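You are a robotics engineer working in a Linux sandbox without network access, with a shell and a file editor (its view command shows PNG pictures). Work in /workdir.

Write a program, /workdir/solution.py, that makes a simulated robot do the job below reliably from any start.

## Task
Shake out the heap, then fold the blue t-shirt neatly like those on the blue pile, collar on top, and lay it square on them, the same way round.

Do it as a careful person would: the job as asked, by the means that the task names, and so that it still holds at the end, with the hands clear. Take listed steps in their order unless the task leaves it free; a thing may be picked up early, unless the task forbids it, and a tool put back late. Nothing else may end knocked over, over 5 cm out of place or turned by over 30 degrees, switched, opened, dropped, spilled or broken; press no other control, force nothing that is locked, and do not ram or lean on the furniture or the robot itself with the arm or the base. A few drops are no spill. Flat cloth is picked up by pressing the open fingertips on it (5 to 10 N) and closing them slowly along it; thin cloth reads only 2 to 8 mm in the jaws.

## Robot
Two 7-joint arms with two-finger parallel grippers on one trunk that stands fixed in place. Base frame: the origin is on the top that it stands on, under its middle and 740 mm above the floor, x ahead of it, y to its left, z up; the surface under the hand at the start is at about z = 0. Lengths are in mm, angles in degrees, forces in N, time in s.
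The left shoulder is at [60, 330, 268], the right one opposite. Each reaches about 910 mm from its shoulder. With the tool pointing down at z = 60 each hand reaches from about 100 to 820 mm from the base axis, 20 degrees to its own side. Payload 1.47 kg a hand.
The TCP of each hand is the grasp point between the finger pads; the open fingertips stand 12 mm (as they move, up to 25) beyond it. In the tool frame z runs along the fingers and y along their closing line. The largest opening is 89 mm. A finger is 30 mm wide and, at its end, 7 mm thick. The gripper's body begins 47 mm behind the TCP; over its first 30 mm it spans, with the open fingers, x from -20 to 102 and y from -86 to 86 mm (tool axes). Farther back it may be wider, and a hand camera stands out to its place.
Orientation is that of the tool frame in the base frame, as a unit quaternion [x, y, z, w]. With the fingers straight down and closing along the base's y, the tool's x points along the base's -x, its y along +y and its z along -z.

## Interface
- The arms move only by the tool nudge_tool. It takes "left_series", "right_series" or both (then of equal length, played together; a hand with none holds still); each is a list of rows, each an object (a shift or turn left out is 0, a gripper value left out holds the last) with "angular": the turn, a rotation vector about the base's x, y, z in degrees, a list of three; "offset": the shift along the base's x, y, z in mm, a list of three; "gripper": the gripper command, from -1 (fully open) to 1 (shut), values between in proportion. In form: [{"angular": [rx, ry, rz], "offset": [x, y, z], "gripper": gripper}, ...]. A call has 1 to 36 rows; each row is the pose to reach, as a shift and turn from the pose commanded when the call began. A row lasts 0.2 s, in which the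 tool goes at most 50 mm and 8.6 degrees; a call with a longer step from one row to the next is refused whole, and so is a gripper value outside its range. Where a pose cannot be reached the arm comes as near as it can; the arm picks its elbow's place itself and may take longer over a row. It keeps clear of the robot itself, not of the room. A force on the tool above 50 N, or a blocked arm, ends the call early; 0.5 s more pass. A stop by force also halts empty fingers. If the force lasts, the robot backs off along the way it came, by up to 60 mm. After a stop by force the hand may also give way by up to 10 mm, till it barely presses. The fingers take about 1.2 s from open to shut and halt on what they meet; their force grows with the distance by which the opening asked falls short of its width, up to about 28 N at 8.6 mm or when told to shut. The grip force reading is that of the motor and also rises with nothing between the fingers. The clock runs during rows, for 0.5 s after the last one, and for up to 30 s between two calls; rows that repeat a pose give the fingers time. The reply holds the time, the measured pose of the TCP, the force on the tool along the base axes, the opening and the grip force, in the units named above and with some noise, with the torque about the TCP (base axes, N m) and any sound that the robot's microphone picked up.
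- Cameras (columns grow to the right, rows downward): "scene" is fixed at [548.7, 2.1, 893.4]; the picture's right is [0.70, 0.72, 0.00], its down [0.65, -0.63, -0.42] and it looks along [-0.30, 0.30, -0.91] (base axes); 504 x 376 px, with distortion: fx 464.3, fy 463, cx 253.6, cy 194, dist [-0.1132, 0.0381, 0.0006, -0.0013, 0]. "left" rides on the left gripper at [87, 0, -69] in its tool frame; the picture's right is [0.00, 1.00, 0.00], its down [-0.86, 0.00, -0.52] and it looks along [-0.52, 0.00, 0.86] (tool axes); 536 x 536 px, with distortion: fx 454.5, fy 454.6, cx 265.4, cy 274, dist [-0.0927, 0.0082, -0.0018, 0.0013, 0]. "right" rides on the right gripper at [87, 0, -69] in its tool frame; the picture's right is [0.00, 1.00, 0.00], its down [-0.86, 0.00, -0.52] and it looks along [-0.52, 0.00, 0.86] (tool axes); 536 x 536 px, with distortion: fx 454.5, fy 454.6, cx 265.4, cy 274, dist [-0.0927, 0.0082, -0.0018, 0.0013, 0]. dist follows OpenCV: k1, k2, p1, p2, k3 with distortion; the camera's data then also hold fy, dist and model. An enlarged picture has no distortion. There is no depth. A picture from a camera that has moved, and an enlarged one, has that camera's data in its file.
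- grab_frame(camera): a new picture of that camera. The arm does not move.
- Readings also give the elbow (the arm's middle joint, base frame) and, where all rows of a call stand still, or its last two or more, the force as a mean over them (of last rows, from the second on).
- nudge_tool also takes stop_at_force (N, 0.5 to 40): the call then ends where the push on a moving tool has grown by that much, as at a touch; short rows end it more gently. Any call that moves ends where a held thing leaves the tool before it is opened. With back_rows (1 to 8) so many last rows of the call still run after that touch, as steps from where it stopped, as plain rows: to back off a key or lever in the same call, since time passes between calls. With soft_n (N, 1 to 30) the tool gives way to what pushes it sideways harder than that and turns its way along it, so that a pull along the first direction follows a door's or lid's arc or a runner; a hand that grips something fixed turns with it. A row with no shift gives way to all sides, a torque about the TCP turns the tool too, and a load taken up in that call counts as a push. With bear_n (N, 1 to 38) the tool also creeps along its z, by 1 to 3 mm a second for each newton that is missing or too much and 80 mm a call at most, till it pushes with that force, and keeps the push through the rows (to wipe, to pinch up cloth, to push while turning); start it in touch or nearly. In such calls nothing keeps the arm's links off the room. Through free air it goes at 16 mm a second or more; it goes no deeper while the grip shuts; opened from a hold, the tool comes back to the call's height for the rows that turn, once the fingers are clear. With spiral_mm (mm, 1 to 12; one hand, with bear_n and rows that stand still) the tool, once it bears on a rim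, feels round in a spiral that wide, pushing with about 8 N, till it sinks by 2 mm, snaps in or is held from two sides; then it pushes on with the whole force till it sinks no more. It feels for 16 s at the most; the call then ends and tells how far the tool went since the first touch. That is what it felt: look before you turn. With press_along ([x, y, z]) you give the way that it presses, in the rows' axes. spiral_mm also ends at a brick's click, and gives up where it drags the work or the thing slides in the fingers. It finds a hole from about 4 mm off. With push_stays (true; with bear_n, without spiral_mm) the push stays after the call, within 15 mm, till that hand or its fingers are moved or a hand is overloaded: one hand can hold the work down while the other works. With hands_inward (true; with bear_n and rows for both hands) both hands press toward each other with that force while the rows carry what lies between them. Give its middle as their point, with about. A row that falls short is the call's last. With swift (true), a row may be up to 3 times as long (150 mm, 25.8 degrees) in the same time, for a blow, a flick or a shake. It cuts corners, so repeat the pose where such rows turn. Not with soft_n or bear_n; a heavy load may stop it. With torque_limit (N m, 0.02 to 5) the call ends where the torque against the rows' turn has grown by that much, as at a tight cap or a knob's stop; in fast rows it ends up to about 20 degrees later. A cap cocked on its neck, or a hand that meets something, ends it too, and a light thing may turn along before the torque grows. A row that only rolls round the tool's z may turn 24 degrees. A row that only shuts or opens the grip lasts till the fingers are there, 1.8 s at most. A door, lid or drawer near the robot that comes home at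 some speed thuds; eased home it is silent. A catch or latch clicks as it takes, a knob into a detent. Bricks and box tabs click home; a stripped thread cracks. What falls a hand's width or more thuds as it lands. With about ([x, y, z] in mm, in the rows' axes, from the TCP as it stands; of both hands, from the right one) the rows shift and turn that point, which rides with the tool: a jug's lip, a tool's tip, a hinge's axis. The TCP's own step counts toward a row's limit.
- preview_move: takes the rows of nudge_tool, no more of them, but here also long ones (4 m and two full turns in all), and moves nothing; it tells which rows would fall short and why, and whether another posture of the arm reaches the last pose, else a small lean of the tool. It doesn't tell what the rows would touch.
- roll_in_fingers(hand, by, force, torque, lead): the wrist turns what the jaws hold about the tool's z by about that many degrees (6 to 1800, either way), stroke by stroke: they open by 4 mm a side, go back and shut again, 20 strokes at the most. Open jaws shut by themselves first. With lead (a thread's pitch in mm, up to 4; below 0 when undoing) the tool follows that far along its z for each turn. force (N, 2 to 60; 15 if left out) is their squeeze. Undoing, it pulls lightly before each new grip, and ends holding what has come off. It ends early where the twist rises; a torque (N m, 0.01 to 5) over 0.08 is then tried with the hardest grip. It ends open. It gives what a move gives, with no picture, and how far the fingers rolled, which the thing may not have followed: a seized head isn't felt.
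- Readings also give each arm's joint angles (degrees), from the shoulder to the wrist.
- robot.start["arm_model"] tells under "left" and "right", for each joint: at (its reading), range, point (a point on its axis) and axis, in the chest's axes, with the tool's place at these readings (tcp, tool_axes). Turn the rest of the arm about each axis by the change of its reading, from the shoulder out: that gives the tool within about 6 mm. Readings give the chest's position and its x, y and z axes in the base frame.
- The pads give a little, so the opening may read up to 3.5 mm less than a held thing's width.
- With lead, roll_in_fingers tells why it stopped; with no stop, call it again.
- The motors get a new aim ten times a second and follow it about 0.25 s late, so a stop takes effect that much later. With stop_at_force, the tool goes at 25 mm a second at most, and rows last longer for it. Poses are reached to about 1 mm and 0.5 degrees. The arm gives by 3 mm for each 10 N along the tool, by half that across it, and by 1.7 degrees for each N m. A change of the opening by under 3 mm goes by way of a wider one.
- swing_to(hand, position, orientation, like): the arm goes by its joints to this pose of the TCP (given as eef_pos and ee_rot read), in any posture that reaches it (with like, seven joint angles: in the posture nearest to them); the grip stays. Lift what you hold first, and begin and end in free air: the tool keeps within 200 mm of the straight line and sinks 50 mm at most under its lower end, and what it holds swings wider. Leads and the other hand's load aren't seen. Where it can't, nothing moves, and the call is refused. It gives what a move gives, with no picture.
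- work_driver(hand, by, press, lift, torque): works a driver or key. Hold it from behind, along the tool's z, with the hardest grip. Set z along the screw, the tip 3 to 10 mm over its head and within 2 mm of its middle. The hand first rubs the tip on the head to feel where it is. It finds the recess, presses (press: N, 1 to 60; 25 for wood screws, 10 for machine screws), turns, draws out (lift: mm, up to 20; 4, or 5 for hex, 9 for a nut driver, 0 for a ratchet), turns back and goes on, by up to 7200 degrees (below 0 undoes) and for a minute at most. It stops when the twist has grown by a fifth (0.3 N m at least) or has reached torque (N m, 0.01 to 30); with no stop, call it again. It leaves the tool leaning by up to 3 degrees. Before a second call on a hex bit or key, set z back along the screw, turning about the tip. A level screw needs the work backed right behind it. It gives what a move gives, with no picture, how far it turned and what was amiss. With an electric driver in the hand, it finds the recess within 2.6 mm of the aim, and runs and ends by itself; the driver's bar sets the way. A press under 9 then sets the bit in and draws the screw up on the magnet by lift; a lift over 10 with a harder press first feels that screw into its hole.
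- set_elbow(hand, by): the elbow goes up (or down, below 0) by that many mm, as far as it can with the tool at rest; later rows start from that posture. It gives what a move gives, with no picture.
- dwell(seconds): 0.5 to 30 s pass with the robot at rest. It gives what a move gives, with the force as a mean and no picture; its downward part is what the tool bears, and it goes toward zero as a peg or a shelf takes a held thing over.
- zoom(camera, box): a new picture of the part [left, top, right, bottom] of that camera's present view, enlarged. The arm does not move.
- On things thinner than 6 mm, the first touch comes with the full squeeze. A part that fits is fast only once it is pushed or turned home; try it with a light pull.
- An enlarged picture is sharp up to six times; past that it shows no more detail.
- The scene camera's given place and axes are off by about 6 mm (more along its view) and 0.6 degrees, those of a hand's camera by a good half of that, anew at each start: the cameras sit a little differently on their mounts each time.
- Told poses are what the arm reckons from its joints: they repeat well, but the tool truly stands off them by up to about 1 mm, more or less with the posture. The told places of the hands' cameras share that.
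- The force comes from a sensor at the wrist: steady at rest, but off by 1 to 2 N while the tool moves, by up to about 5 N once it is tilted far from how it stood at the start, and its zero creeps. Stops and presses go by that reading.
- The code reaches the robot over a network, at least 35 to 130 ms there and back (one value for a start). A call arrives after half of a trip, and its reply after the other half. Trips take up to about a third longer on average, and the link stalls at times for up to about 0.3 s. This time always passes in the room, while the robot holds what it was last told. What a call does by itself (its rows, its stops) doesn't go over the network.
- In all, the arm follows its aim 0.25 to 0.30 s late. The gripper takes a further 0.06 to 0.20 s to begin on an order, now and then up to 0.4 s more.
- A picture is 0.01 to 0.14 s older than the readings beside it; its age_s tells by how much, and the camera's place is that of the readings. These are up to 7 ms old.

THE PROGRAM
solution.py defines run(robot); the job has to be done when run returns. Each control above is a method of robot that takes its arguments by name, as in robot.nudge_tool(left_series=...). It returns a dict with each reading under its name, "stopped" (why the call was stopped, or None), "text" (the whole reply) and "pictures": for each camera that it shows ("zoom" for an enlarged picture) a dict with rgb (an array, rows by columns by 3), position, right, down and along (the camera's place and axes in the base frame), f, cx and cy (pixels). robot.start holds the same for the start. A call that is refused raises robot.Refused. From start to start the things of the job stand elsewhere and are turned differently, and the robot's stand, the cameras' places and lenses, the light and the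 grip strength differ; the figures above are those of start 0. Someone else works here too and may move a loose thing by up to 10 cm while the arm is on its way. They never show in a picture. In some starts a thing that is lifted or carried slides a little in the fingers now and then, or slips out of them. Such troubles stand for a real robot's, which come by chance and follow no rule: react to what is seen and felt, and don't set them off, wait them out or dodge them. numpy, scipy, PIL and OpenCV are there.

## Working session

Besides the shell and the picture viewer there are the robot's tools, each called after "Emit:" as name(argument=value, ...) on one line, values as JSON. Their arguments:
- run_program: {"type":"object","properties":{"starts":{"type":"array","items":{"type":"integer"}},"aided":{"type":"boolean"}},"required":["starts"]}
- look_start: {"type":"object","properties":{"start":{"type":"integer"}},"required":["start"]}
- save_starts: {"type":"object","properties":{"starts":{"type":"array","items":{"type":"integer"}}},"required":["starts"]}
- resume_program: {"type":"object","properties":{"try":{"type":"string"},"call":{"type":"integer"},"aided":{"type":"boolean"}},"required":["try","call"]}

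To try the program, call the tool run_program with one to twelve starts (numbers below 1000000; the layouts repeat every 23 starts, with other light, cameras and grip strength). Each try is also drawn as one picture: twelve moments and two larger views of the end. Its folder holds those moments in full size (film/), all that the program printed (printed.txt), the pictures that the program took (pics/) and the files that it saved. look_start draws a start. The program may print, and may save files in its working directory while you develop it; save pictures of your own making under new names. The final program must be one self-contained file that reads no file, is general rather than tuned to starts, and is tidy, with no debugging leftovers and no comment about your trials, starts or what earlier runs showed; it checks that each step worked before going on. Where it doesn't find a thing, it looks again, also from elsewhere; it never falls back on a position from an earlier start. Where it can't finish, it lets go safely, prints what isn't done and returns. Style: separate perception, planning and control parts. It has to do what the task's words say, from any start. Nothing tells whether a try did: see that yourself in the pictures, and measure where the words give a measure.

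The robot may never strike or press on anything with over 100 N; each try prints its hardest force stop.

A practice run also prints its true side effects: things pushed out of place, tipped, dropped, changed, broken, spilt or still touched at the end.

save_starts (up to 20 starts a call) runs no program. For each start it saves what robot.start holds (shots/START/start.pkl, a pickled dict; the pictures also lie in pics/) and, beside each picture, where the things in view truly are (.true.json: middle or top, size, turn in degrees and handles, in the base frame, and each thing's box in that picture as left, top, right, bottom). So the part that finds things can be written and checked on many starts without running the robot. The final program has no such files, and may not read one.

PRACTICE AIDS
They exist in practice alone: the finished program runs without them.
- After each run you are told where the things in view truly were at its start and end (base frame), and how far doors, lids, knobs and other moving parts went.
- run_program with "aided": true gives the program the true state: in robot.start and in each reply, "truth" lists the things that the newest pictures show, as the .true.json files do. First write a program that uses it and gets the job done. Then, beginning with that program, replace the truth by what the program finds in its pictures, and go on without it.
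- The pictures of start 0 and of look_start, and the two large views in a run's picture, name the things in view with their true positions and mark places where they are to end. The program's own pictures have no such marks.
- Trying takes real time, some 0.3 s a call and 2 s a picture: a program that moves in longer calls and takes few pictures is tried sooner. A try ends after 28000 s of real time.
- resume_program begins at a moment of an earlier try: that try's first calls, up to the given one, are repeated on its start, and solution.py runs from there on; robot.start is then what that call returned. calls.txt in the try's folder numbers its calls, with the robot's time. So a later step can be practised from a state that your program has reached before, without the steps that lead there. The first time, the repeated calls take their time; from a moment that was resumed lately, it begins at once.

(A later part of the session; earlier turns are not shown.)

```bash
cd /workdir/dev; cat parts/a_head* parts/b_perception*
```

```text
"""Shake out a heaped t-shirt, fold it and lay it on the pile of folded ones.

Lengths are in mm and angles in degrees, in the robot's base frame. Places on the shirt are given as
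(s, t): s runs from the neck toward the hem and t across from the middle line.
"""
import itertools
from dataclasses import dataclass, field, replace

import cv2
import numpy as np
from scipy import ndimage, optimize
from scipy.spatial import cKDTree
from scipy.spatial.transform import Rotation

HANDS = ("left", "right")
OPEN = 89.0
CAMERA_IN_TOOL = np.array([87.0, 0.0, -69.0])
CAMERA_TILT = 31.1

# The t-shirt lying flat: half of its outline from the neck to the hem.
SHIRT_LENGTH = 445.0
SHIRT_HALF_WIDTH = 160.0
HALF_OUTLINE = np.array([(0, 50), (42, 131), (108, 244), (190, 195), (183, 160), (SHIRT_LENGTH, 160)])
OUTLINE = np.vstack([HALF_OUTLINE, HALF_OUTLINE[::-1] * [1, -1]])


class Setback(Exception):
    """A step did not work; the job goes on from a new look."""


# ---------------------------------------------------------------------------------------------------
# Geometry
# ---------------------------------------------------------------------------------------------------

def norm(v):
    return np.linalg.norm(v, axis=-1)


def unit(v):
    return np.asarray(v, float) / max(norm(v), 1e-9)


def heading(v):
    return float(np.degrees(np.arctan2(v[1], v[0])))


def direction(angle):
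    return np.stack([np.cos(np.radians(angle)), np.sin(np.radians(angle))], -1)


def wrap(angle):
    return (angle + 180.0) % 360.0 - 180.0


def other(hand):
    return HANDS[1 - HANDS.index(hand)]


def lifted(xy, z):
    xy = np.asarray(xy, float)
    return np.concatenate([xy, np.full(xy.shape[:-1] + (1,), float(z))], -1)


def densify(polygon, step):
    """Points along a closed polygon, at most step apart."""
    sides = zip(polygon, np.roll(polygon, -1, 0))
    return np.vstack([np.linspace(a, b, int(norm(b - a) / step) + 1, endpoint=False) for a, b in sides])


def surroundings(points, margin):
    """Points round the convex hull of the given ones, a margin away from it."""
    grown = (points[:, None] + margin * direction(np.arange(0, 360, 45))).reshape(-1, 2).astype(np.float32)
    return densify(cv2.approxPolyDP(cv2.convexHull(grown), 5, True)[:, 0].astype(float), 50)


@dataclass
class Frame:
    """Axes on the table: s along the angle, t to the left of it."""
    origin: np.ndarray
    angle: float

    @property
    def along(self):
        return direction(self.angle)

    @property
    def across(self):
        return direction(self.angle + 90.0)

    def at(self, s, t):
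        return self.origin + s * self.along + t * self.across

    def world(self, points):
        return self.origin + np.asarray(points, float) @ np.array([self.along, self.across])

    def local(self, points):
        return (np.asarray(points, float) - self.origin) @ np.array([self.along, self.across]).T


@dataclass
class Box:
    """A rectangle on the table: from the frame's origin along s, and to both sides of it."""
    frame: Frame
    length: float
    width: float
    height: float = 0.0

    @property
    def centre(self):
        return self.frame.at(self.length / 2, 0)

    def corners(self, margin=0.0):
        a, b, t = -margin, self.length + margin, self.width / 2 + margin
        return self.frame.world([(a, -t), (b, -t), (b, t), (a, t)])

    def distance(self, points):
        """How far the points lie outside (below zero: inside)."""
        over = np.abs(self.frame.local(points) - [self.length / 2, 0]) - [self.length / 2, self.width / 2]
        return norm(np.maximum(over, 0)) + np.minimum(over.max(-1), 0)


@dataclass
class Spheres:
    """A body roughly filled with spheres."""
    centres: np.ndarray
    radii: np.ndarray

    @staticmethod
    def join(parts):
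        return Spheres(np.vstack([p.centres for p in parts]), np.concatenate([p.radii for p in parts]))

    def gap_to(self, body):
        return float((norm(self.centres[:, None] - body.centres) - self.radii[:, None] - body.radii).min())

    def gap_to_sight(self, eye, points):
        """For each point, how far the line of sight to it passes the spheres."""
        rays, centres = points - eye, self.centres - eye
        length2 = (rays ** 2).sum(-1)[..., None]
        inner = rays @ centres.T
        share = np.clip(inner / length2, 0, 1)
        distance2 = (centres ** 2).sum(-1) - 2 * share * inner + share ** 2 * length2
        return (np.sqrt(np.maximum(distance2, 0)) - self.radii).min(-1)


@dataclass
class Pose:
    """A hand's pose: its TCP, its turn about the vertical, how far its fingers lean and how far they open."""
    position: np.ndarray
    yaw: float
    gap: float
    lean: np.ndarray = field(default_factory=lambda: np.zeros(2))

    @staticmethod
    def of(position, axes, gap, near_yaw):
        lean = np.degrees(np.arccos(np.clip(-axes[2, 2], -1, 1))) * unit(axes[:2, 2])
        return Pose(position, near_yaw + wrap(heading(-tilt(lean).T @ axes[:, 0]) - near_yaw), gap, lean)

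    @property
    def axes(self):
        return tilt(self.lean) @ turn_matrix([0, 0, np.radians(self.yaw)]) @ np.diag([-1.0, 1.0, -1.0])

    def moved(self, xy=(0, 0), z=0.0, **changes):
        return replace(self, position=self.position + [xy[0], xy[1], z], **changes)

    def toward(self, goal, share):
        pairs = zip((self.position, self.yaw, self.gap, self.lean), (goal.position, goal.yaw, goal.gap, goal.lean))
        return Pose(*(a + (b - a) * share for a, b in pairs))

    def turn_to(self, goal):
        return float(np.hypot(goal.yaw - self.yaw, norm(goal.lean - self.lean)))


def turn_matrix(vector):
    return cv2.Rodrigues(np.array(vector, float))[0]


def turn_vector(matrix):
    return cv2.Rodrigues(matrix)[0].ravel()


def tilt(lean):
    return turn_matrix(np.radians([lean[1], -lean[0], 0.0]))


def fingertips(xy, z, closing, gap=0.0, lean=(0.0, 0.0)):
    """The pose with the fingertips at a place, closing along a heading. They reach farther as they shut."""
    pose = Pose(lifted(xy, z), closing - 90.0, gap, np.array(lean, float))
    beyond_tcp = np.sqrt(55.0 ** 2 - (gap / 2 - 9.0) ** 2) - 30.0
    return replace(pose, position=pose.position - beyond_tcp * pose.axes[:, 2])


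# ---------------------------------------------------------------------------------------------------
# Perception
# ---------------------------------------------------------------------------------------------------

@dataclass
class Shot:
    """A picture, whether a hand's camera took it, and the robot's links that may stand in it."""
    picture: dict
    on_hand: bool
    links: Spheres = None

    def project(self, points):
        """Pixels of points in space, and whether each is in view (open fingers hide two corners)."""
        camera = self.picture
        rays = np.asarray(points, float) - camera["position"]
        depth = np.maximum(rays @ camera["along"], 1e-3)
        x, y = rays @ camera["right"] / depth, rays @ camera["down"] / depth
        r2 = np.minimum(x * x + y * y, 1.5)
        k1, k2, p1, p2, k3 = camera.get("dist", np.zeros(5))
        gain = 1 + r2 * (k1 + r2 * (k2 + r2 * k3))
        u = camera["cx"] + camera["f"] * (x * gain + 2 * p1 * x * y + p2 * (r2 + 2 * x * x))
        v = camera["cy"] + camera.get("fy", camera["f"]) * (y * gain + 2 * p2 * x * y + p1 * (r2 + 2 * y * y))
        rows, columns = camera["rgb"].shape[:2]
        seen = (r2 < 1.5) & (u > 1) & (u < columns - 2) & (v > 1) & (v < rows - 2)
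        if self.on_hand:
            seen &= (np.abs(x) < np.maximum(0.33, 0.46 - 0.33 * y)) | (y < 0.15)
        return u, v, seen


def wood_colour(picture):
    """The table's colour in this picture: the median of its warm, but not orange, pixels."""
    pixels = cv2.resize(picture["rgb"], None, fx=0.25, fy=0.25, interpolation=cv2.INTER_AREA).reshape(-1, 3) + 1.0
    warmth = np.log(pixels[:, 0] / pixels[:, 2])
    usable = (warmth < 1.0) & (pixels[:, 0] > 60)
    warm = usable & (warmth > np.percentile(warmth[usable], 85) - 0.12) if usable.any() else ~usable
    return np.median(pixels[warm], 0)


class TopView:
    """A picture redrawn as seen from straight above on a level plane, and sorted by colour."""

    def __init__(self, shot, centre, half, height=0.0, cell=2.0):
        self.shot, self.cell, self.height = shot, cell, height
        picture = shot.picture
        self.corner = np.asarray(centre, float) - half
        self.camera = np.asarray(picture["position"], float)
        steps = np.arange(0.0, 2 * half, cell)
        self.xy = self.corner + np.stack(np.meshgrid(steps, steps), -1)
        u, v, self.seen = shot.project(lifted(self.xy, height))
        if shot.links is not None:
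            gaps = shot.links.gap_to_sight(self.camera, lifted(self.xy[2::4, 2::4], height))
            self.seen &= cv2.resize(gaps, self.seen.shape) > 0
        source = cv2.GaussianBlur(picture["rgb"].astype(np.float32), (0, 0), 0.4 * cell) + 1.0
        self.rgb = cv2.remap(source, u.astype(np.float32), v.astype(np.float32), cv2.INTER_LINEAR,
                             borderMode=cv2.BORDER_REPLICATE)
        red, green, blue = np.moveaxis(self.rgb / wood_colour(picture), -1, 0)
        self.warmth = np.log(red / blue)
        self.brightness = red
        self.blue = self.seen & (self.warmth < -0.65) & (green > 1.35 * red) & (blue > 0.25)
        self.orange = self.seen & (self.warmth > 0.3) & (red > 1.12 * green) & (red > 0.6)
        self.wood = self.seen & (np.abs(self.warmth) < 0.25) & (np.abs(np.log(red / green)) < 0.12)

    def cells(self, points):
        return (np.asarray(points, float) - self.corner) / self.cell

    def sample(self, image, points):
        x, y = np.moveaxis(self.cells(points), -1, 0)
        return ndimage.map_coordinates(image.astype(np.float32), [y, x], order=1, mode="nearest")

    def disk(self, radius):
        size = 2 * max(1, round(radius / self.cell)) + 1
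        return cv2.getStructuringElement(cv2.MORPH_ELLIPSE, (size, size))

    def patches(self, allowed):
        """The pieces of blue cloth, print included, the largest first."""
        mask = cv2.morphologyEx((self.blue & allowed).astype(np.uint8), cv2.MORPH_OPEN, self.disk(2))
        orange = (self.orange & allowed).astype(np.uint8)
        mask = cv2.morphologyEx(mask | orange, cv2.MORPH_CLOSE, self.disk(4))
        mask |= cv2.morphologyEx(mask, cv2.MORPH_CLOSE, self.disk(24)) & cv2.dilate(orange, self.disk(24))
        labels, count = ndimage.label(ndimage.binary_fill_holes(mask))
        found = [labels == i + 1 for i in range(count)]
        found = [Patch(self, m) for m in found if (m & self.blue).sum() * self.cell ** 2 > 2500]
        return sorted(found, key=lambda patch: -patch.area)


class Patch:
    """One connected piece of cloth in a top view."""

    def __init__(self, view, mask):
        self.view, self.mask = view, mask
        self.points = view.xy[mask]
        self.area = len(self.points) * view.cell ** 2
        self.centre = self.points.mean(0)
        contours = cv2.findContours(mask.astype(np.uint8), cv2.RETR_EXTERNAL, cv2.CHAIN_APPROX_NONE)[0]
        self.outline = max(contours, key=len)[:, 0] * view.cell + view.corner
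        inside = ndimage.distance_transform_edt(np.pad(mask, 1))[1:-1, 1:-1]
        self.depth = np.where(mask, inside - 0.5, 0.5 - ndimage.distance_transform_edt(~mask)) * view.cell
        self.whole = bool(np.all(view.seen[(self.depth > -6) & (self.depth <= 0)])
                          and not (mask[[0, -1]].any() or mask[:, [0, -1]].any()))
        pale = cv2.blur((mask & ~view.blue & (self.depth > 5) & (view.brightness > 0.6)).astype(np.float32), (3, 3)) > 0.4
        disc = cv2.morphologyEx(ndimage.binary_fill_holes(pale).astype(np.uint8), cv2.MORPH_OPEN, view.disk(20))
        self.emblem = view.xy[disc > 0]
        self.lettering = view.xy[pale & (cv2.dilate(disc, view.disk(8)) == 0)]

    def depth_at(self, points):
        """How far the points lie inside the cloth (below zero: outside)."""
        return self.view.sample(self.depth, points)

    def shows_print(self):
        return (len(self.emblem) + len(self.lettering)) * self.view.cell ** 2 > 300

    def extreme(self, way, band=6.0):
        """The middle of the part of the outline that lies farthest along a direction."""
        reach = self.outline @ way
        return self.outline[reach > reach.max() - band].mean(0)

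    def corners(self, tolerance=7.0):
        """The outline's convex corners."""
        polygon = cv2.approxPolyDP(self.outline.astype(np.float32), tolerance, True)[:, 0].astype(float)
        ring = 20.0 * direction(np.arange(0, 360, 15))
        return [p for p in polygon if (self.depth_at(p + ring) > 0).mean() < 0.42]


@dataclass
class Table:
    """The table top as half planes (outward normal, offset); walls are the edges with no drop behind."""
    edges: list
    walls: list

    def inside(self, points):
        return np.min([offset - points @ normal for normal, offset in self.edges], 0)

    def wall_distance(self, points):
        return np.min([offset - points @ normal for normal, offset in self.walls]
                      + [np.full(points.shape[:-1], 1e4)], 0)


def find_table(shots):
    """Fit a rectangle to what looks like wood, and tell walls (bright) from drops to the floor (dark)."""
    views = [TopView(shot, (250, 0), 1000, cell=8.0) for shot in shots]
    scores = [np.where(v.seen & ~v.blue & (v.brightness > 0.22), np.clip((v.warmth + 0.15) / 0.05, -1, 1), np.nan)
              for v in views]
    judged = np.isfinite(scores)
    wood = np.where(judged, scores, -1).max(0)
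    share = np.nansum(scores, 0) / np.maximum(judged.sum(0), 1)
    known = judged.any(0)
    points, score = views[0].xy[known], (0.6 * wood + 0.4 * share)[known]

    def best_rectangle(angle):
        bins = np.arange(-1500, 1500, 6.0)
        frame = Frame(np.zeros(2), angle)
        counts = np.histogram2d(*frame.local(points).T, bins=(bins, bins), weights=score)[0]
        middle = int(np.searchsorted(bins, 0))
        spans = [slice(middle - 40, middle + 40)] * 2
        for axis in (0, 1) * 3:
            profile = counts[:, spans[1]].sum(1) if axis == 0 else counts[spans[0]].sum(0)
            total = np.r_[0, np.cumsum(profile + 1e-3)]
            end = int(np.argmax(total - np.minimum.accumulate(total)))
            spans[axis] = slice(int(np.argmin(total[:end + 1])), end)
        edges = [(direction(angle + turn), offset) for turn, offset in (
            (0, bins[spans[0].stop]), (180, -bins[spans[0].start]),
            (90, bins[spans[1].stop]), (270, -bins[spans[1].start]))]
        return counts[spans[0], spans[1]].sum(), angle, edges

    rough = max(map(best_rectangle, np.arange(0, 90, 3.0)), key=lambda fit: fit[0])[1]
    edges = max(map(best_rectangle, rough + np.arange(-2, 2.1, 0.5)), key=lambda fit: fit[0])[2]
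    walls = []
    for i, (normal, offset) in enumerate(edges):
        beyond = views[0].xy @ normal - offset
        strip = (beyond > 15) & (beyond < 90) & (Table(edges[:i] + edges[i + 1:], []).inside(views[0].xy) > 0)
        shades = np.concatenate([v.brightness[strip & v.seen] for v in views])
        if len(shades) > 300 and np.median(shades) > 0.76:
            walls.append((normal, offset))
    return Table(edges, walls)


class Ground:
    """What the pictures so far tell of the table top: where it is clear, and where other things lie."""

    def __init__(self):
        self.view, self.clear, self.coloured, self.odd = None, False, False, 0

    def add(self, shot):
        view = self.view = TopView(shot, (250, 0), 800, cell=8.0)
        clear = view.wood | (cv2.dilate(view.blue.astype(np.uint8), view.disk(48)) > 0)
        grey = np.abs(view.warmth + 0.45) < 0.3
        self.clear = self.clear | clear
        self.coloured = self.coloured | (view.seen & ~clear & ~grey & (view.brightness > 0.3))
        self.odd = self.odd + (view.seen & ~clear)

    def things(self, table):
        taken = (self.coloured | (self.odd > 1)) & ~self.clear & (table.inside(self.view.xy) > 25)
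        return self.view.xy[cv2.morphologyEx(taken.astype(np.uint8), cv2.MORPH_OPEN, self.view.disk(16)) > 0]

    def share_unseen(self, points):
        return float((self.view.sample(self.clear | (self.odd > 0), points) < 0.5).mean())


def fit_box(patch, angle, spread=12.0):
    """The rectangle along the patch's straight edges, with its s axis near the given angle."""
    def edges_at(turn):
        local = Frame(patch.centre, turn).local(patch.outline)
        size = np.ptp(local, axis=0)
        middle = (local.max(0) + local.min(0)) / 2
        found, scatter = [], 0.0
        for axis, sign in itertools.product((0, 1), (-1, 1)):
            on_edge = ((np.abs(local[:, 1 - axis] - middle[1 - axis]) < 0.36 * size[1 - axis])
                       & (sign * (local[:, axis] - middle[axis]) > 0))
            values = sign * local[on_edge, axis] if on_edge.any() else size[axis:axis + 1] / 2
            neckline = axis == 0 and sign < 0
            found.append(sign * (np.percentile(values, 90 if neckline else 50) + patch.view.cell / 2))
            scatter += 0.0 if neckline else np.abs(values - np.median(values)).mean()
        return scatter, turn, found

    _, turn, (top, bottom, right, left) = min(map(edges_at, angle + np.arange(-spread, spread + 0.1, 0.5)),
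                                              key=lambda fit: fit[0])
    return Box(Frame(Frame(patch.centre, turn).at(top, (left + right) / 2), turn), bottom - top, left - right)


def folded_shirt(patch):
    """The box of a folded shirt that lies print up, s from the collar on; None if the patch is no such thing."""
    if min(len(patch.emblem), len(patch.lettering)) * patch.view.cell ** 2 < 500:
        return None
    box = fit_box(patch, heading(patch.lettering.mean(0) - patch.emblem.mean(0)))
    filled = 0.85 < patch.area / (box.length * box.width) < 1.12
    return replace(box, height=patch.view.height) if filled and 1.0 < box.length / box.width < 1.5 else None


def emblem_height(first, second):
    """The emblem's height from two views of it: where the two lines of sight come nearest."""
    rows, values = [], []
    for patch in (first, second):
        ray = unit(lifted(patch.emblem.mean(0), patch.view.height) - patch.view.camera)
        rows.append(np.eye(3) - np.outer(ray, ray))
        values.append(rows[-1] @ patch.view.camera)
    return float(np.linalg.lstsq(np.vstack(rows), np.concatenate(values), rcond=None)[0][2])


def find_hem(patch):
    """A frame at the middle of the hem with s pointing out of the shirt, and the hem's width; or None."""
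    across, side = np.linspace(-0.9, 0.9, 15), np.linspace(-150, -15, 10)
    marks = np.vstack([patch.emblem, patch.lettering])
    best, lowest = None, 17.0
    for a, b in itertools.permutations(patch.corners(), 2):
        frame, width = Frame((a + b) / 2, heading(a - b) - 90), norm(a - b)
        if not 0.82 < width / (2 * SHIRT_HALF_WIDTH) < 1.1 or patch.depth_at(frame.at(-80, 0)[None])[0] < 40:
            continue
        bulge = patch.depth_at(frame.world(np.c_[0 * across, across * width / 2]))
        misfits = [np.abs(bulge - np.clip(bulge[7], -22, 22) * (1 - across ** 2)).mean()]
        for sign in (1, -1):
            misfits.append(min(np.abs(patch.depth_at(frame.world(np.c_[side, sign * width / 2 + slant * side]))).mean()
                               for slant in np.linspace(-0.15, 0.15, 5)))
        mirrored = frame.world(frame.local(patch.points[::7]) * [1, -1])
        cost = np.mean(misfits) + 40 * (patch.depth_at(mirrored) < -10).mean()
        if patch.shows_print():
            s, t = frame.local(marks.mean(0))
            cost += 0.1 * abs(t) + 0.1 * max(0.0, s + 170)
        if cost < lowest:
            best, lowest = (frame, width), cost
    return best


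def differs(patch, view, xy):
    """Whether a new view shows the cloth round a place otherwise than the patch has it."""
    depth = patch.depth_at(view.xy)
    changed = (norm(view.xy - xy) < 60) & ((view.blue & (depth < -16)) | (view.wood & (depth > 16)))
    return changed.sum() * view.cell ** 2 > 500


def fit_shirt(patch, guess, open_sides=(1, -1)):
    """Fit the shirt's neck, and the shoulders and seams of its open sides; gives its frame and the misfit."""
    neck = np.vstack([np.linspace((4, 10), (0, 50), 4), np.linspace((4, 58), (12, 73), 2)])
    flank = np.vstack([np.linspace((20, 89), (42, 131), 4),
                       np.linspace((220, SHIRT_HALF_WIDTH), (390, SHIRT_HALF_WIDTH), 10)])
    model = np.vstack([neck, neck * [1, -1]] + [flank * [1, side] for side in open_sides])
    fit = optimize.least_squares(lambda x: patch.depth_at(Frame(x[:2] - 1000, x[2] - 1000).world(model)),
                                 np.r_[guess.origin, guess.angle] + 1000, loss="soft_l1", f_scale=4.0,
                                 x_scale=[1, 1, 0.3], diff_step=3e-4)
    return Frame(fit.x[:2] - 1000, fit.x[2] - 1000), float(np.abs(fit.fun).mean())


def edge_along(patch, start, way, span=14.0):
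    """How far the cloth reaches from a point along a heading, over a finger's width."""
    ahead, aside = Frame(start, way).local(patch.outline).T
    near = (np.abs(aside) < span) & (ahead > 0)
    return float(np.percentile(ahead[near], 70)) if near.any() else 0.0


def shape_flaw(patch, box, pile, length):
    """What keeps folded cloth in its box from having a length and the pile's width, or None."""
    if not -10 < box.width - pile.width < 28:
        return "its width is not that of the pile"
    if abs(box.length - length) > 0.12 * length:
        return "its length does not suit the pile"
    if np.abs(box.frame.local(patch.outline)[:, 1]).max() > box.width / 2 + 14:
        return "a piece of it sticks out"
    return None


@dataclass
class Stacking:
    """How a shirt lies on the pile: its emblem's place, how far a ridge narrows that, and its overhang."""
    emblem: np.ndarray
    slack: float
    skew: float
    overhang: float
    aside: float

    @staticmethod
    def of(patch, pile):
        if min(len(patch.emblem), len(patch.lettering)) == 0:
            return None
        emblem, outline = pile.frame.local(patch.emblem), pile.frame.local(patch.outline)
        along, across = emblem.std(0)
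        skew = heading(pile.frame.local(patch.lettering).mean(0) - emblem.mean(0))
        overhang = (np.abs(outline - [pile.length / 2, 0]) - [pile.length / 2, pile.width / 2]).max()
        return Stacking(emblem.mean(0), 4 * (along - across), skew, overhang,
                        (outline[:, 1].min() + outline[:, 1].max()) / 2)

    def flaw(self):
        if self.overhang > 24:
            return "it hangs over the pile's edge"
        if abs(self.emblem[1]) > 18 or abs(self.skew) > 14 or not 100 < self.emblem[0] < 148:
            return "it does not lie square on the pile"
        return "it is rumpled" if abs(self.slack) > 16 else None
```

```bash
cd /workdir/dev; cat parts/c_arms* parts/e_control*
```

```text
# ---------------------------------------------------------------------------------------------------
# Planning: the arms
# ---------------------------------------------------------------------------------------------------

HOVER = 165.0
MAST = Spheres(np.array([(-10.0, 0.0, z) for z in range(30, 750, 45)]), np.array([55.0] * 2 + [22.0] * 14))


@dataclass
class Stance:
    """An arm at given joint angles."""
    joints: np.ndarray
    tcp: np.ndarray
    axes: np.ndarray
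    points: np.ndarray
    joint_axes: np.ndarray

    def links(self):
        shoulder, elbow, wrist = self.points[[0, 3, 4]]
        centres = np.vstack([np.outer([0.3, 0.65], shoulder * [0, 0, 1]) + shoulder * [1, 1, 0],
                             np.linspace(shoulder, elbow, 4), np.linspace(elbow, wrist, 5)[1:]])
        return Spheres(centres, np.array([70.0] * 5 + [80.0] + [65.0] * 4))

    def hand(self, gap):
        knuckle = 10.0 + 0.4 * gap
        shape = np.array([(0, 0, -240, 55), (0, 0, -170, 52), (0, 0, -100, 52), (0, knuckle, -55, 40),
                          (0, -knuckle, -55, 40), (80, 0, -75, 24), (0, 0, 0, 22)], float)
        return Spheres(self.tcp + shape[:, :3] @ self.axes.T, shape[:, 3])

    def body(self, gap=OPEN):
        return Spheres.join([self.links(), self.hand(gap)])


class Arm:
    """The kinematics of one arm, from the model that the robot gives."""

    def __init__(self, start, hand):
        model, chest = start["arm_model"][hand], np.array(start["chest position"])
        self.model_joints, self.limits = np.array(model["at"]), np.array(model["range"])
        self.points, self.tcp = np.array(model["point"]) + chest, np.array(model["tcp"]) + chest
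        self.joint_axes = np.array([unit(axis) for axis in model["axis"]])
        self.axes = Rotation.from_matrix(np.array(model["tool_axes"]).T).as_matrix()
        self.shoulder = self.points[0]
        self.upper_arm, self.forearm = norm(np.diff(self.points[[0, 3, 4]], axis=0))
        wrist = (self.points[4] - self.tcp) @ self.axes
        self.wrist_aside, self.wrist_behind = norm(wrist[:2]), -wrist[2]

    def stance(self, joints):
        turn, shift, points, axes = np.eye(3), np.zeros(3), [], []
        for point, axis, angle in zip(self.points, self.joint_axes, np.radians(joints - self.model_joints)):
            points.append(turn @ point + shift)
            axes.append(turn @ axis)
            turn = turn @ turn_matrix(axis * angle)
            shift = points[-1] - turn @ point
        return Stance(joints, turn @ self.tcp + shift, turn @ self.axes, np.array(points), np.array(axes))

    def approach(self, stance, pose, free=np.ones(7), rounds=6):
        """Move to a pose by the least joint motion, as the robot does; gives the stance and the miss."""
        goal = pose.axes
        for left in range(rounds, -1, -1):
            error = np.r_[(pose.position - stance.tcp) / 1000, turn_vector(goal @ stance.axes.T)]
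            miss = 1000 * norm(error[:3]) + 300 * norm(error[3:])
            if miss < 1.0 or left == 0:
                return stance, miss
            jacobian = np.vstack([np.cross(stance.joint_axes, stance.tcp - stance.points).T / 1000,
                                  stance.joint_axes.T]) * free
            change = np.degrees(jacobian.T @ np.linalg.solve(jacobian @ jacobian.T + 1e-4 * np.eye(6), error))
            stance = self.stance(stance.joints + change * min(1.0, 25.0 / max(np.abs(change).max(), 1e-9)))

    def posture(self, pose, twist=0.0):
        """The elbow-up stance for a pose, the upper arm twisted as given; None if out of reach."""
        aim = heading(pose.position - self.wrist_behind * pose.axes[:, 2] - self.shoulder)
        model_aim = heading(self.joint_axes[1]) - 90.0
        base = wrap(self.model_joints[0] + np.sign(self.joint_axes[0, 2]) * (aim - model_aim))
        guess = self.stance(np.array([base, 0, twist, 120, 0, 60, 0.0]))
        roll = np.degrees(Rotation.from_matrix(pose.axes @ guess.axes.T).as_rotvec() @ guess.joint_axes[6])
        guess = self.stance(guess.joints + roll * np.eye(7)[6])
        stance, miss = self.approach(guess, pose, 1 - np.eye(7)[2], rounds=14)
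        return self.stance(np.r_[stance.joints[:6], wrap(stance.joints[6])]) if miss < 2 else None


@dataclass
class Step:
    """Poses to pass through together, one for each grip, and the mm that a row may cover on the way."""
    poses: tuple
    pace: float = 45.0
    swift: bool = False
    least_rows: int = 1


@dataclass
class Plan:
    """Who carries out a list of steps: for each grip the hand, its half turn and its first stance."""
    hands: tuple
    turns: tuple
    stances: tuple
    swept: Spheres
    margin: float

    def assign(self, steps):
        """The steps with their poses keyed by hand."""
        return [replace(step, poses={hand: replace(pose, yaw=pose.yaw + turn)
                                     for hand, turn, pose in zip(self.hands, self.turns, step.poses)})
                for step in steps]


class ArmPlanner:
    """Rehearses motions on the arm models. A margin is the mm to spare at the tightest spot."""

    AMPLE = 30.0

    def __init__(self, start):
        self.arms = {hand: Arm(start, hand) for hand in HANDS}
        self.cameras = {hand: start["pictures"][hand] for hand in HANDS}
        self.table = Table([], [])

    def margin(self, hand, stance, gap=OPEN):
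        """The room from joint limits, full stretch, walls, the mast and the arm's own base."""
        arm, tool = self.arms[hand], stance.hand(gap)
        elbow, wrist = stance.points[[3, 4]]
        spare_angle = np.minimum(stance.joints - arm.limits[:, 0], arm.limits[:, 1] - stance.joints).min()
        column = Spheres(stance.links().centres[:3], np.full(3, 70.0))
        return min(4 * (spare_angle - 4), arm.upper_arm + arm.forearm - 6 - norm(wrist - arm.shoulder),
                   (self.table.wall_distance(np.array([elbow[:2], wrist[:2]])) - [145, 125]).min(),
                   (self.table.wall_distance(tool.centres[:, :2]) - tool.radii).min() - 15,
                   stance.body(gap).gap_to(MAST) - 15, tool.gap_to(column) - 25)

    def rehearse(self, hand, poses):
        """The best way for one arm to follow the poses: its stances and their margin."""
        arm, best = self.arms[hand], (None, -np.inf)
        for twist in (0, -15, 15, -30, 30):
            stance, stances, margin = arm.posture(poses[0], twist), [], np.inf
            if stance is None:
                break
            for pose in poses:
                stance, miss = arm.approach(stance, pose)
                stances.append(stance)
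                margin = min(margin, self.margin(hand, stance, pose.gap), np.inf if miss < 3 else -miss)
                if margin < max(best[1], -60):
                    break
            else:
                best = (stances, margin) if margin > best[1] + 3 else best
            if best[1] > self.AMPLE:
                break
        return best

    def plan(self, steps, stances, choices=None):
        """Find hands and half turns for the steps' grips. The plan's margin is below zero if none will do."""
        count = len(steps[0].poses)
        rows = [steps[0].poses]
        for before, after in zip(steps, steps[1:]):
            pairs = list(zip(before.poses, after.poses))
            n = max(int(max(norm(b.position - a.position) / 110, a.turn_to(b) / 25)) + 1 for a, b in pairs)
            rows += [[a.toward(b, (i + 1) / n) for a, b in pairs] for i in range(n)]
        best, best_score = Plan((), (), (), None, -np.inf), -np.inf
        for hands in choices or itertools.permutations(HANDS, count):
            options = []
            for i, hand in enumerate(hands):
                tried = [(turn, *self.rehearse(hand, [replace(row[i], yaw=row[i].yaw + turn) for row in rows]))
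                         for turn in (0, 180)]
                options.append([(turn, path, margin, [s.body(row[i].gap) for s, row in zip(path, rows)])
                                for turn, path, margin in tried if path])
            for combination in itertools.product(*options):
                turns, paths, margins, bodies = zip(*combination)
                margin = min(margins)
                if count == 2:
                    margin = min(margin, min(a.gap_to(b) for a, b in zip(*bodies)) - 15)
                travel = sum(np.abs(path[0].joints - stances[hand].joints).max() for hand, path in zip(hands, paths))
                score = min(margin, self.AMPLE) - 0.02 * travel
                if score > best_score:
                    swept = Spheres.join([body for part in bodies for body in part])
                    best, best_score = Plan(hands, turns, tuple(path[0] for path in paths), swept, margin), score
        return best

    def swing_margin(self, hand, start, goal, obstacle):
        """The margin of a straight move in joint angles; what its two ends lack is not held against it."""
        shares = np.linspace(0, 1, 3 + int(np.abs(goal.joints - start.joints).max() / 15))
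        path = [self.arms[hand].stance(start.joints + (goal.joints - start.joints) * k) for k in shares]
        margins = np.array([(self.margin(hand, s), s.body(60.0).gap_to(obstacle) - 10, s.tcp[2] - HOVER + 45)
                            for s in path])
        return float((margins - np.minimum(0, np.minimum(margins[0], margins[-1]) - 5)).min())

    def resting_places(self, hand, stance):
        """Stances with the hand drawn in, all round the shoulder, the nearest first."""
        arm, places = self.arms[hand], []
        for angle, reach in itertools.product(range(-120, 121, 20), (290, 400)):
            place = arm.posture(Pose(lifted(arm.shoulder[:2] + reach * direction(angle), 240), angle - 180, OPEN))
            if place is not None:
                places.append(arm.stance(np.r_[place.joints[:6], stance.joints[6]]))
        places = [p for p in places if self.margin(hand, p) > 10 and (not self.table.edges or self.table.inside(p.tcp[:2]) > -150)]
        return sorted(places, key=lambda p: np.abs(p.joints - stance.joints).max())

    def out_of_the_way(self, hand, stance, room):
        """A stance for an idle hand, where room(body) is ample or else greatest."""
        if room(stance.body()) > self.AMPLE:
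            return stance
        return max(self.resting_places(hand, stance) + [stance], key=lambda p: min(room(p.body()), self.AMPLE))

    def route(self, stances, goals):
        """Swings (hand, stance) that bring both arms to their goals in turn, by way of a rest if need be."""
        def margin_of(swings):
            now, least = dict(stances), np.inf
            for hand, goal in swings:
                least = min(least, self.swing_margin(hand, now[hand], goal, now[other(hand)].body(60.0)),
                            goal.body(34.0).gap_to(now[other(hand)].body(34.0)))
                now[hand] = goal
            return least

        def candidates():
            for order in (HANDS, HANDS[::-1]):
                yield [(hand, goals[hand]) for hand in order if goals[hand] is not stances[hand]]
            rests = [[(hand, p) for p in self.resting_places(hand, stances[hand])[:12]] for hand in HANDS]
            for hand, rest in itertools.chain(*zip(*rests)):
                yield [(hand, rest), (other(hand), goals[other(hand)]), (hand, goals[hand])]

        best, best_margin = None, -15.0
        for swings in candidates():
            margin = margin_of(swings)
            if margin > 0:
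                return swings
            if margin > best_margin:
                best, best_margin = swings, margin
        if best is None:
            raise Setback("the arms have no free way to the next step")
        return best

    def camera_pose(self, xy, height, yaw):
        """The pose that has the hand's camera look straight down from a place."""
        pose = Pose(lifted(xy, height), yaw, OPEN, CAMERA_TILT * direction(yaw + 180))
        return replace(pose, position=pose.position - pose.axes @ CAMERA_IN_TOOL)

    def share_in_view(self, hand, pose, points):
        axes, tip = pose.axes, np.radians(CAMERA_TILT)
        camera = dict(self.cameras[hand], position=pose.position + axes @ CAMERA_IN_TOOL, right=axes[:, 1],
                      down=axes @ [-np.cos(tip), 0, -np.sin(tip)], along=axes @ [-np.sin(tip), 0, np.cos(tip)])
        return Shot(camera, True).project(points)[2].mean()

    def beside(self, hand, stances, pose):
        """A pose beside the given one, for a second view of the same place."""
        def room(goal):
            stance, miss = self.arms[hand].approach(stances[hand], goal, rounds=10)
            return min(self.AMPLE, self.margin(hand, stance), stance.body().gap_to(stances[other(hand)].body()) - 20) - miss

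        return max((pose.moved(115 * direction(pose.yaw + turn)) for turn in (120, -120, 150, -150, 180)), key=room)

    def viewpoint(self, region, stances, hands=HANDS, lowest=480.0):
        """A hand, and stances for both arms, that show a region of the table from above."""
        middle, points = (region.min(0) + region.max(0)) / 2, lifted(region, 0)
        shifts = [np.zeros(2)] + [r * direction(a) for r in (60, 130, 220) for a in range(0, 360, 45)]
        options = []
        for hand, shift, height, skew in itertools.product(hands, shifts, (lowest, 580.0, 660.0), range(-90, 91, 30)):
            outward = middle + shift - self.arms[hand].shoulder[:2]
            if 150 < norm(outward) < 700:
                cost = norm(shift) + 0.2 * height + 0.15 * abs(skew) + 0.05 * norm(outward)
                options.append((cost, hand, (middle + shift, height, heading(outward) - 180 + skew)))
        best, best_cost = None, np.inf
        for cost, hand, place in sorted(options, key=lambda option: option[0]):
            if cost > best_cost:
                break
            pose = self.camera_pose(*place)
            cost += 6000 * (1 - self.share_in_view(hand, pose, points))
            stance = self.arms[hand].posture(pose) if cost < best_cost else None
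            if stance is not None and self.margin(hand, stance) > 15:
                best, best_cost = (hand, stance, lifted(*place[:2])), cost
        if best is None:
            raise Setback("no camera can be brought over the place")
        hand, stance, eye = best
        idle = self.out_of_the_way(other(hand), stances[other(hand)], lambda body: min(
            body.gap_to(stance.body()), body.gap_to_sight(eye, points).min() + 15))
        return hand, {hand: stance, other(hand): idle}


# ---------------------------------------------------------------------------------------------------
# Control
# ---------------------------------------------------------------------------------------------------

class Hands:
    """Moves the arms and checks that they did as they were told."""

    HOLDING = 1.0
    FIRM = 2.1

    def __init__(self, robot, planner):
        self.robot, self.planner = robot, planner
        self.reading = robot.start
        self.gaps = {hand: self.opening(hand) for hand in HANDS}

    def opening(self, hand):
        return self.reading[hand + "_finger_gap"]

    def stances(self):
        return {hand: self.planner.arms[hand].stance(np.array(self.reading[hand + "_joint angles"])) for hand in HANDS}

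    def pose(self, hand, near_yaw=0.0):
        axes = Rotation.from_quat(self.reading[hand + "_ee_rot"]).as_matrix()
        return Pose.of(np.array(self.reading[hand + "_eef_pos"]), axes, self.gaps[hand], near_yaw)

    def shot(self, camera, picture=None):
        picture = picture or self.robot.grab_frame(camera=camera)["pictures"][camera]
        links = Spheres.join([MAST] + [stance.links() if hand == camera else stance.body(self.gaps[hand])
                                       for hand, stance in self.stances().items()])
        return Shot(picture, camera in HANDS, Spheres(links.centres, links.radii + 5))

    def _call(self, control, **arguments):
        try:
            self.reading = control(**arguments)
        except self.robot.Refused as refusal:
            raise Setback(f"the robot refused a move: {refusal}") from refusal

    def follow(self, steps, **options):
        """Pass through steps whose poses are keyed by hand. Cloth that slips out does not end the motion."""
        for swift, group in itertools.groupby(steps, lambda step: step.swift):
            group = list(group)
            poses, rows = {hand: self.pose(hand, pose.yaw) for hand, pose in group[0].poses.items()}, []
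            for step in group:
                n = max([step.least_rows] + [int(np.ceil(max(norm(goal.position - poses[hand].position) / step.pace,
                                                             poses[hand].turn_to(goal) / 8.0)))
                                             for hand, goal in step.poses.items()])
                rows += [{hand: poses[hand].toward(goal, (i + 1) / n) for hand, goal in step.poses.items()}
                         for i in range(n)]
                poses = step.poses
            for first in range(0, len(rows), 36):
                self._send(rows[first:first + 36], **options, **({"swift": True} if swift else {}))
                if self.reading["stopped"] and "stop_at_force" in options:
                    return
                if self.reading["stopped"]:
                    raise Setback(self.reading["stopped"])
                for hand, goal in rows[first:first + 36][-1].items():
                    if norm(goal.position - self.pose(hand).position) > 14:
                        raise Setback(f"the {hand} hand fell short of its goal")

    def _send(self, rows, **options):
        series = {}
        for hand in rows[0]:
            start = self.pose(hand, rows[0][hand].yaw)
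            series[hand + "_series"] = [{
                "offset": (row[hand].position - start.position).tolist(),
                "angular": np.degrees(turn_vector(row[hand].axes @ start.axes.T)).tolist(),
                "gripper": float(np.clip(1 - 2 * row[hand].gap / OPEN, -1, 1))} for row in rows]
        self._call(self.robot.nudge_tool, **series, **options)
        self.gaps.update({hand: pose.gap for hand, pose in rows[-1].items()})

    def set_gaps(self, gaps):
        poses = {hand: self.pose(hand).moved(gap=gap) for hand, gap in gaps.items() if abs(gap - self.gaps[hand]) > 3}
        if poses:
            self.follow([Step(poses)])

    def rise(self):
        low = {hand: self.pose(hand) for hand in HANDS if self.pose(hand).position[2] < HOVER - 20}
        if low:
            self.follow([Step({hand: pose.moved(z=HOVER - pose.position[2]) for hand, pose in low.items()})])

    def swing(self, hand, goal):
        """Go to a stance by the joints, in pieces short enough for the tool to keep near a straight line."""
        arm, start = self.planner.arms[hand], self.stances()[hand]
        middle = arm.stance((start.joints + goal.joints) / 2)
        for stance in [middle] * int(norm(middle.tcp - (start.tcp + goal.tcp) / 2) > 130) + [goal]:
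            try:
                self.reading = self.robot.swing_to(hand=hand, position=stance.tcp.tolist(), like=stance.joints.tolist(),
                                                   orientation=Rotation.from_matrix(stance.axes).as_quat().tolist())
            except self.robot.Refused:
                print("refused", hand, self.stances()[hand].joints.round(), stance.joints.round(), self.stances()[other(hand)].joints.round())  # dbg
                self.glide(hand, stance)
            if self.reading["stopped"] or norm(self.pose(hand).position - stance.tcp) > 14:
                raise Setback(f"the {hand} arm did not finish its swing")

    def glide(self, hand, goal):
        """Lead the tool, in rows, along the way that a swing to a stance would take."""
        arm, start, poses = self.planner.arms[hand], self.stances()[hand], [self.pose(hand)]
        for joints in np.linspace(start.joints, goal.joints, 3 + int(np.abs(goal.joints - start.joints).max() / 30))[1:]:
            stance = arm.stance(joints)
            poses.append(Pose.of(stance.tcp, stance.axes, self.gaps[hand], poses[-1].yaw))
        self.follow([Step({hand: pose}) for pose in poses[1:]])

    def travel(self, goals):
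        """Bring the arms to stances; a hand without one stays."""
        self.rise()
        stances = self.stances()
        goals = {hand: goals[hand] if hand in goals and np.abs(goals[hand].joints - now.joints).max() > 1 else now
                 for hand, now in stances.items()}
        for hand, goal in self.planner.route(stances, goals):
            self.swing(hand, goal)

    def pinch(self, grips):
        """Press the open fingertips on the cloth and shut them slowly along it."""
        series, shares = {}, np.array([0, 0, 0, 0.2, 0.4, 0.6, 0.8, 1, 1, 1])
        for hand, grip in grips.items():
            series[hand + "_series"] = [{"gripper": float(1 - 2 * grip.gap * (1 - shut) / OPEN),
                                         "offset": lifted(grip.creep * crept * direction(grip.inward), 0).tolist(),
                                         "angular": [0, 0, 0.3 * (i % 2)]}
                                        for i, (shut, crept) in enumerate(zip(shares[1:], shares))]
            self.gaps[hand] = 0.0
        self._call(self.robot.nudge_tool, bear_n=6, **series)

    def take(self, down, grips):
        """Go down to poses keyed by hand and pinch. A hand with a poor hold tries again deeper; tells by how much."""
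        deeper = dict.fromkeys(down, 0.0)
        for attempt in range(3):
            if attempt:
                self.follow([Step({hand: self.pose(hand, pose.yaw).moved(z=4, gap=pose.gap) for hand, pose in down.items()},
                                  least_rows=2),
                             Step({hand: pose.moved(z=25) for hand, pose in down.items()})])
                down = {hand: pose.moved(7 * direction(grips[hand].inward)) for hand, pose in down.items()}
                deeper.update({hand: 7.0 * attempt for hand in down})
            self.follow([Step(down)])
            self.pinch({hand: grips[hand] for hand in down})
            print("pinch", {hand: self.opening(hand) for hand in down})  # dbg
            down = {hand: pose for hand, pose in down.items() if self.opening(hand) < self.FIRM}
            if not down:
                break
        if any(self.opening(hand) < self.HOLDING for hand in down):
            raise Setback("the fingers got no hold of the cloth")
        return list(deeper.values())

    def release(self, hands, gap, wipes=()):
        steps = release_steps(Step(tuple(self.pose(hand) for hand in hands)), gap, wipes)
        self.follow([replace(step, poses=dict(zip(hands, step.poses))) for step in steps])

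    def check_hold(self, hands):
        if any(self.opening(hand) < self.HOLDING for hand in hands):
            raise Setback("the cloth slipped out of the fingers")
```

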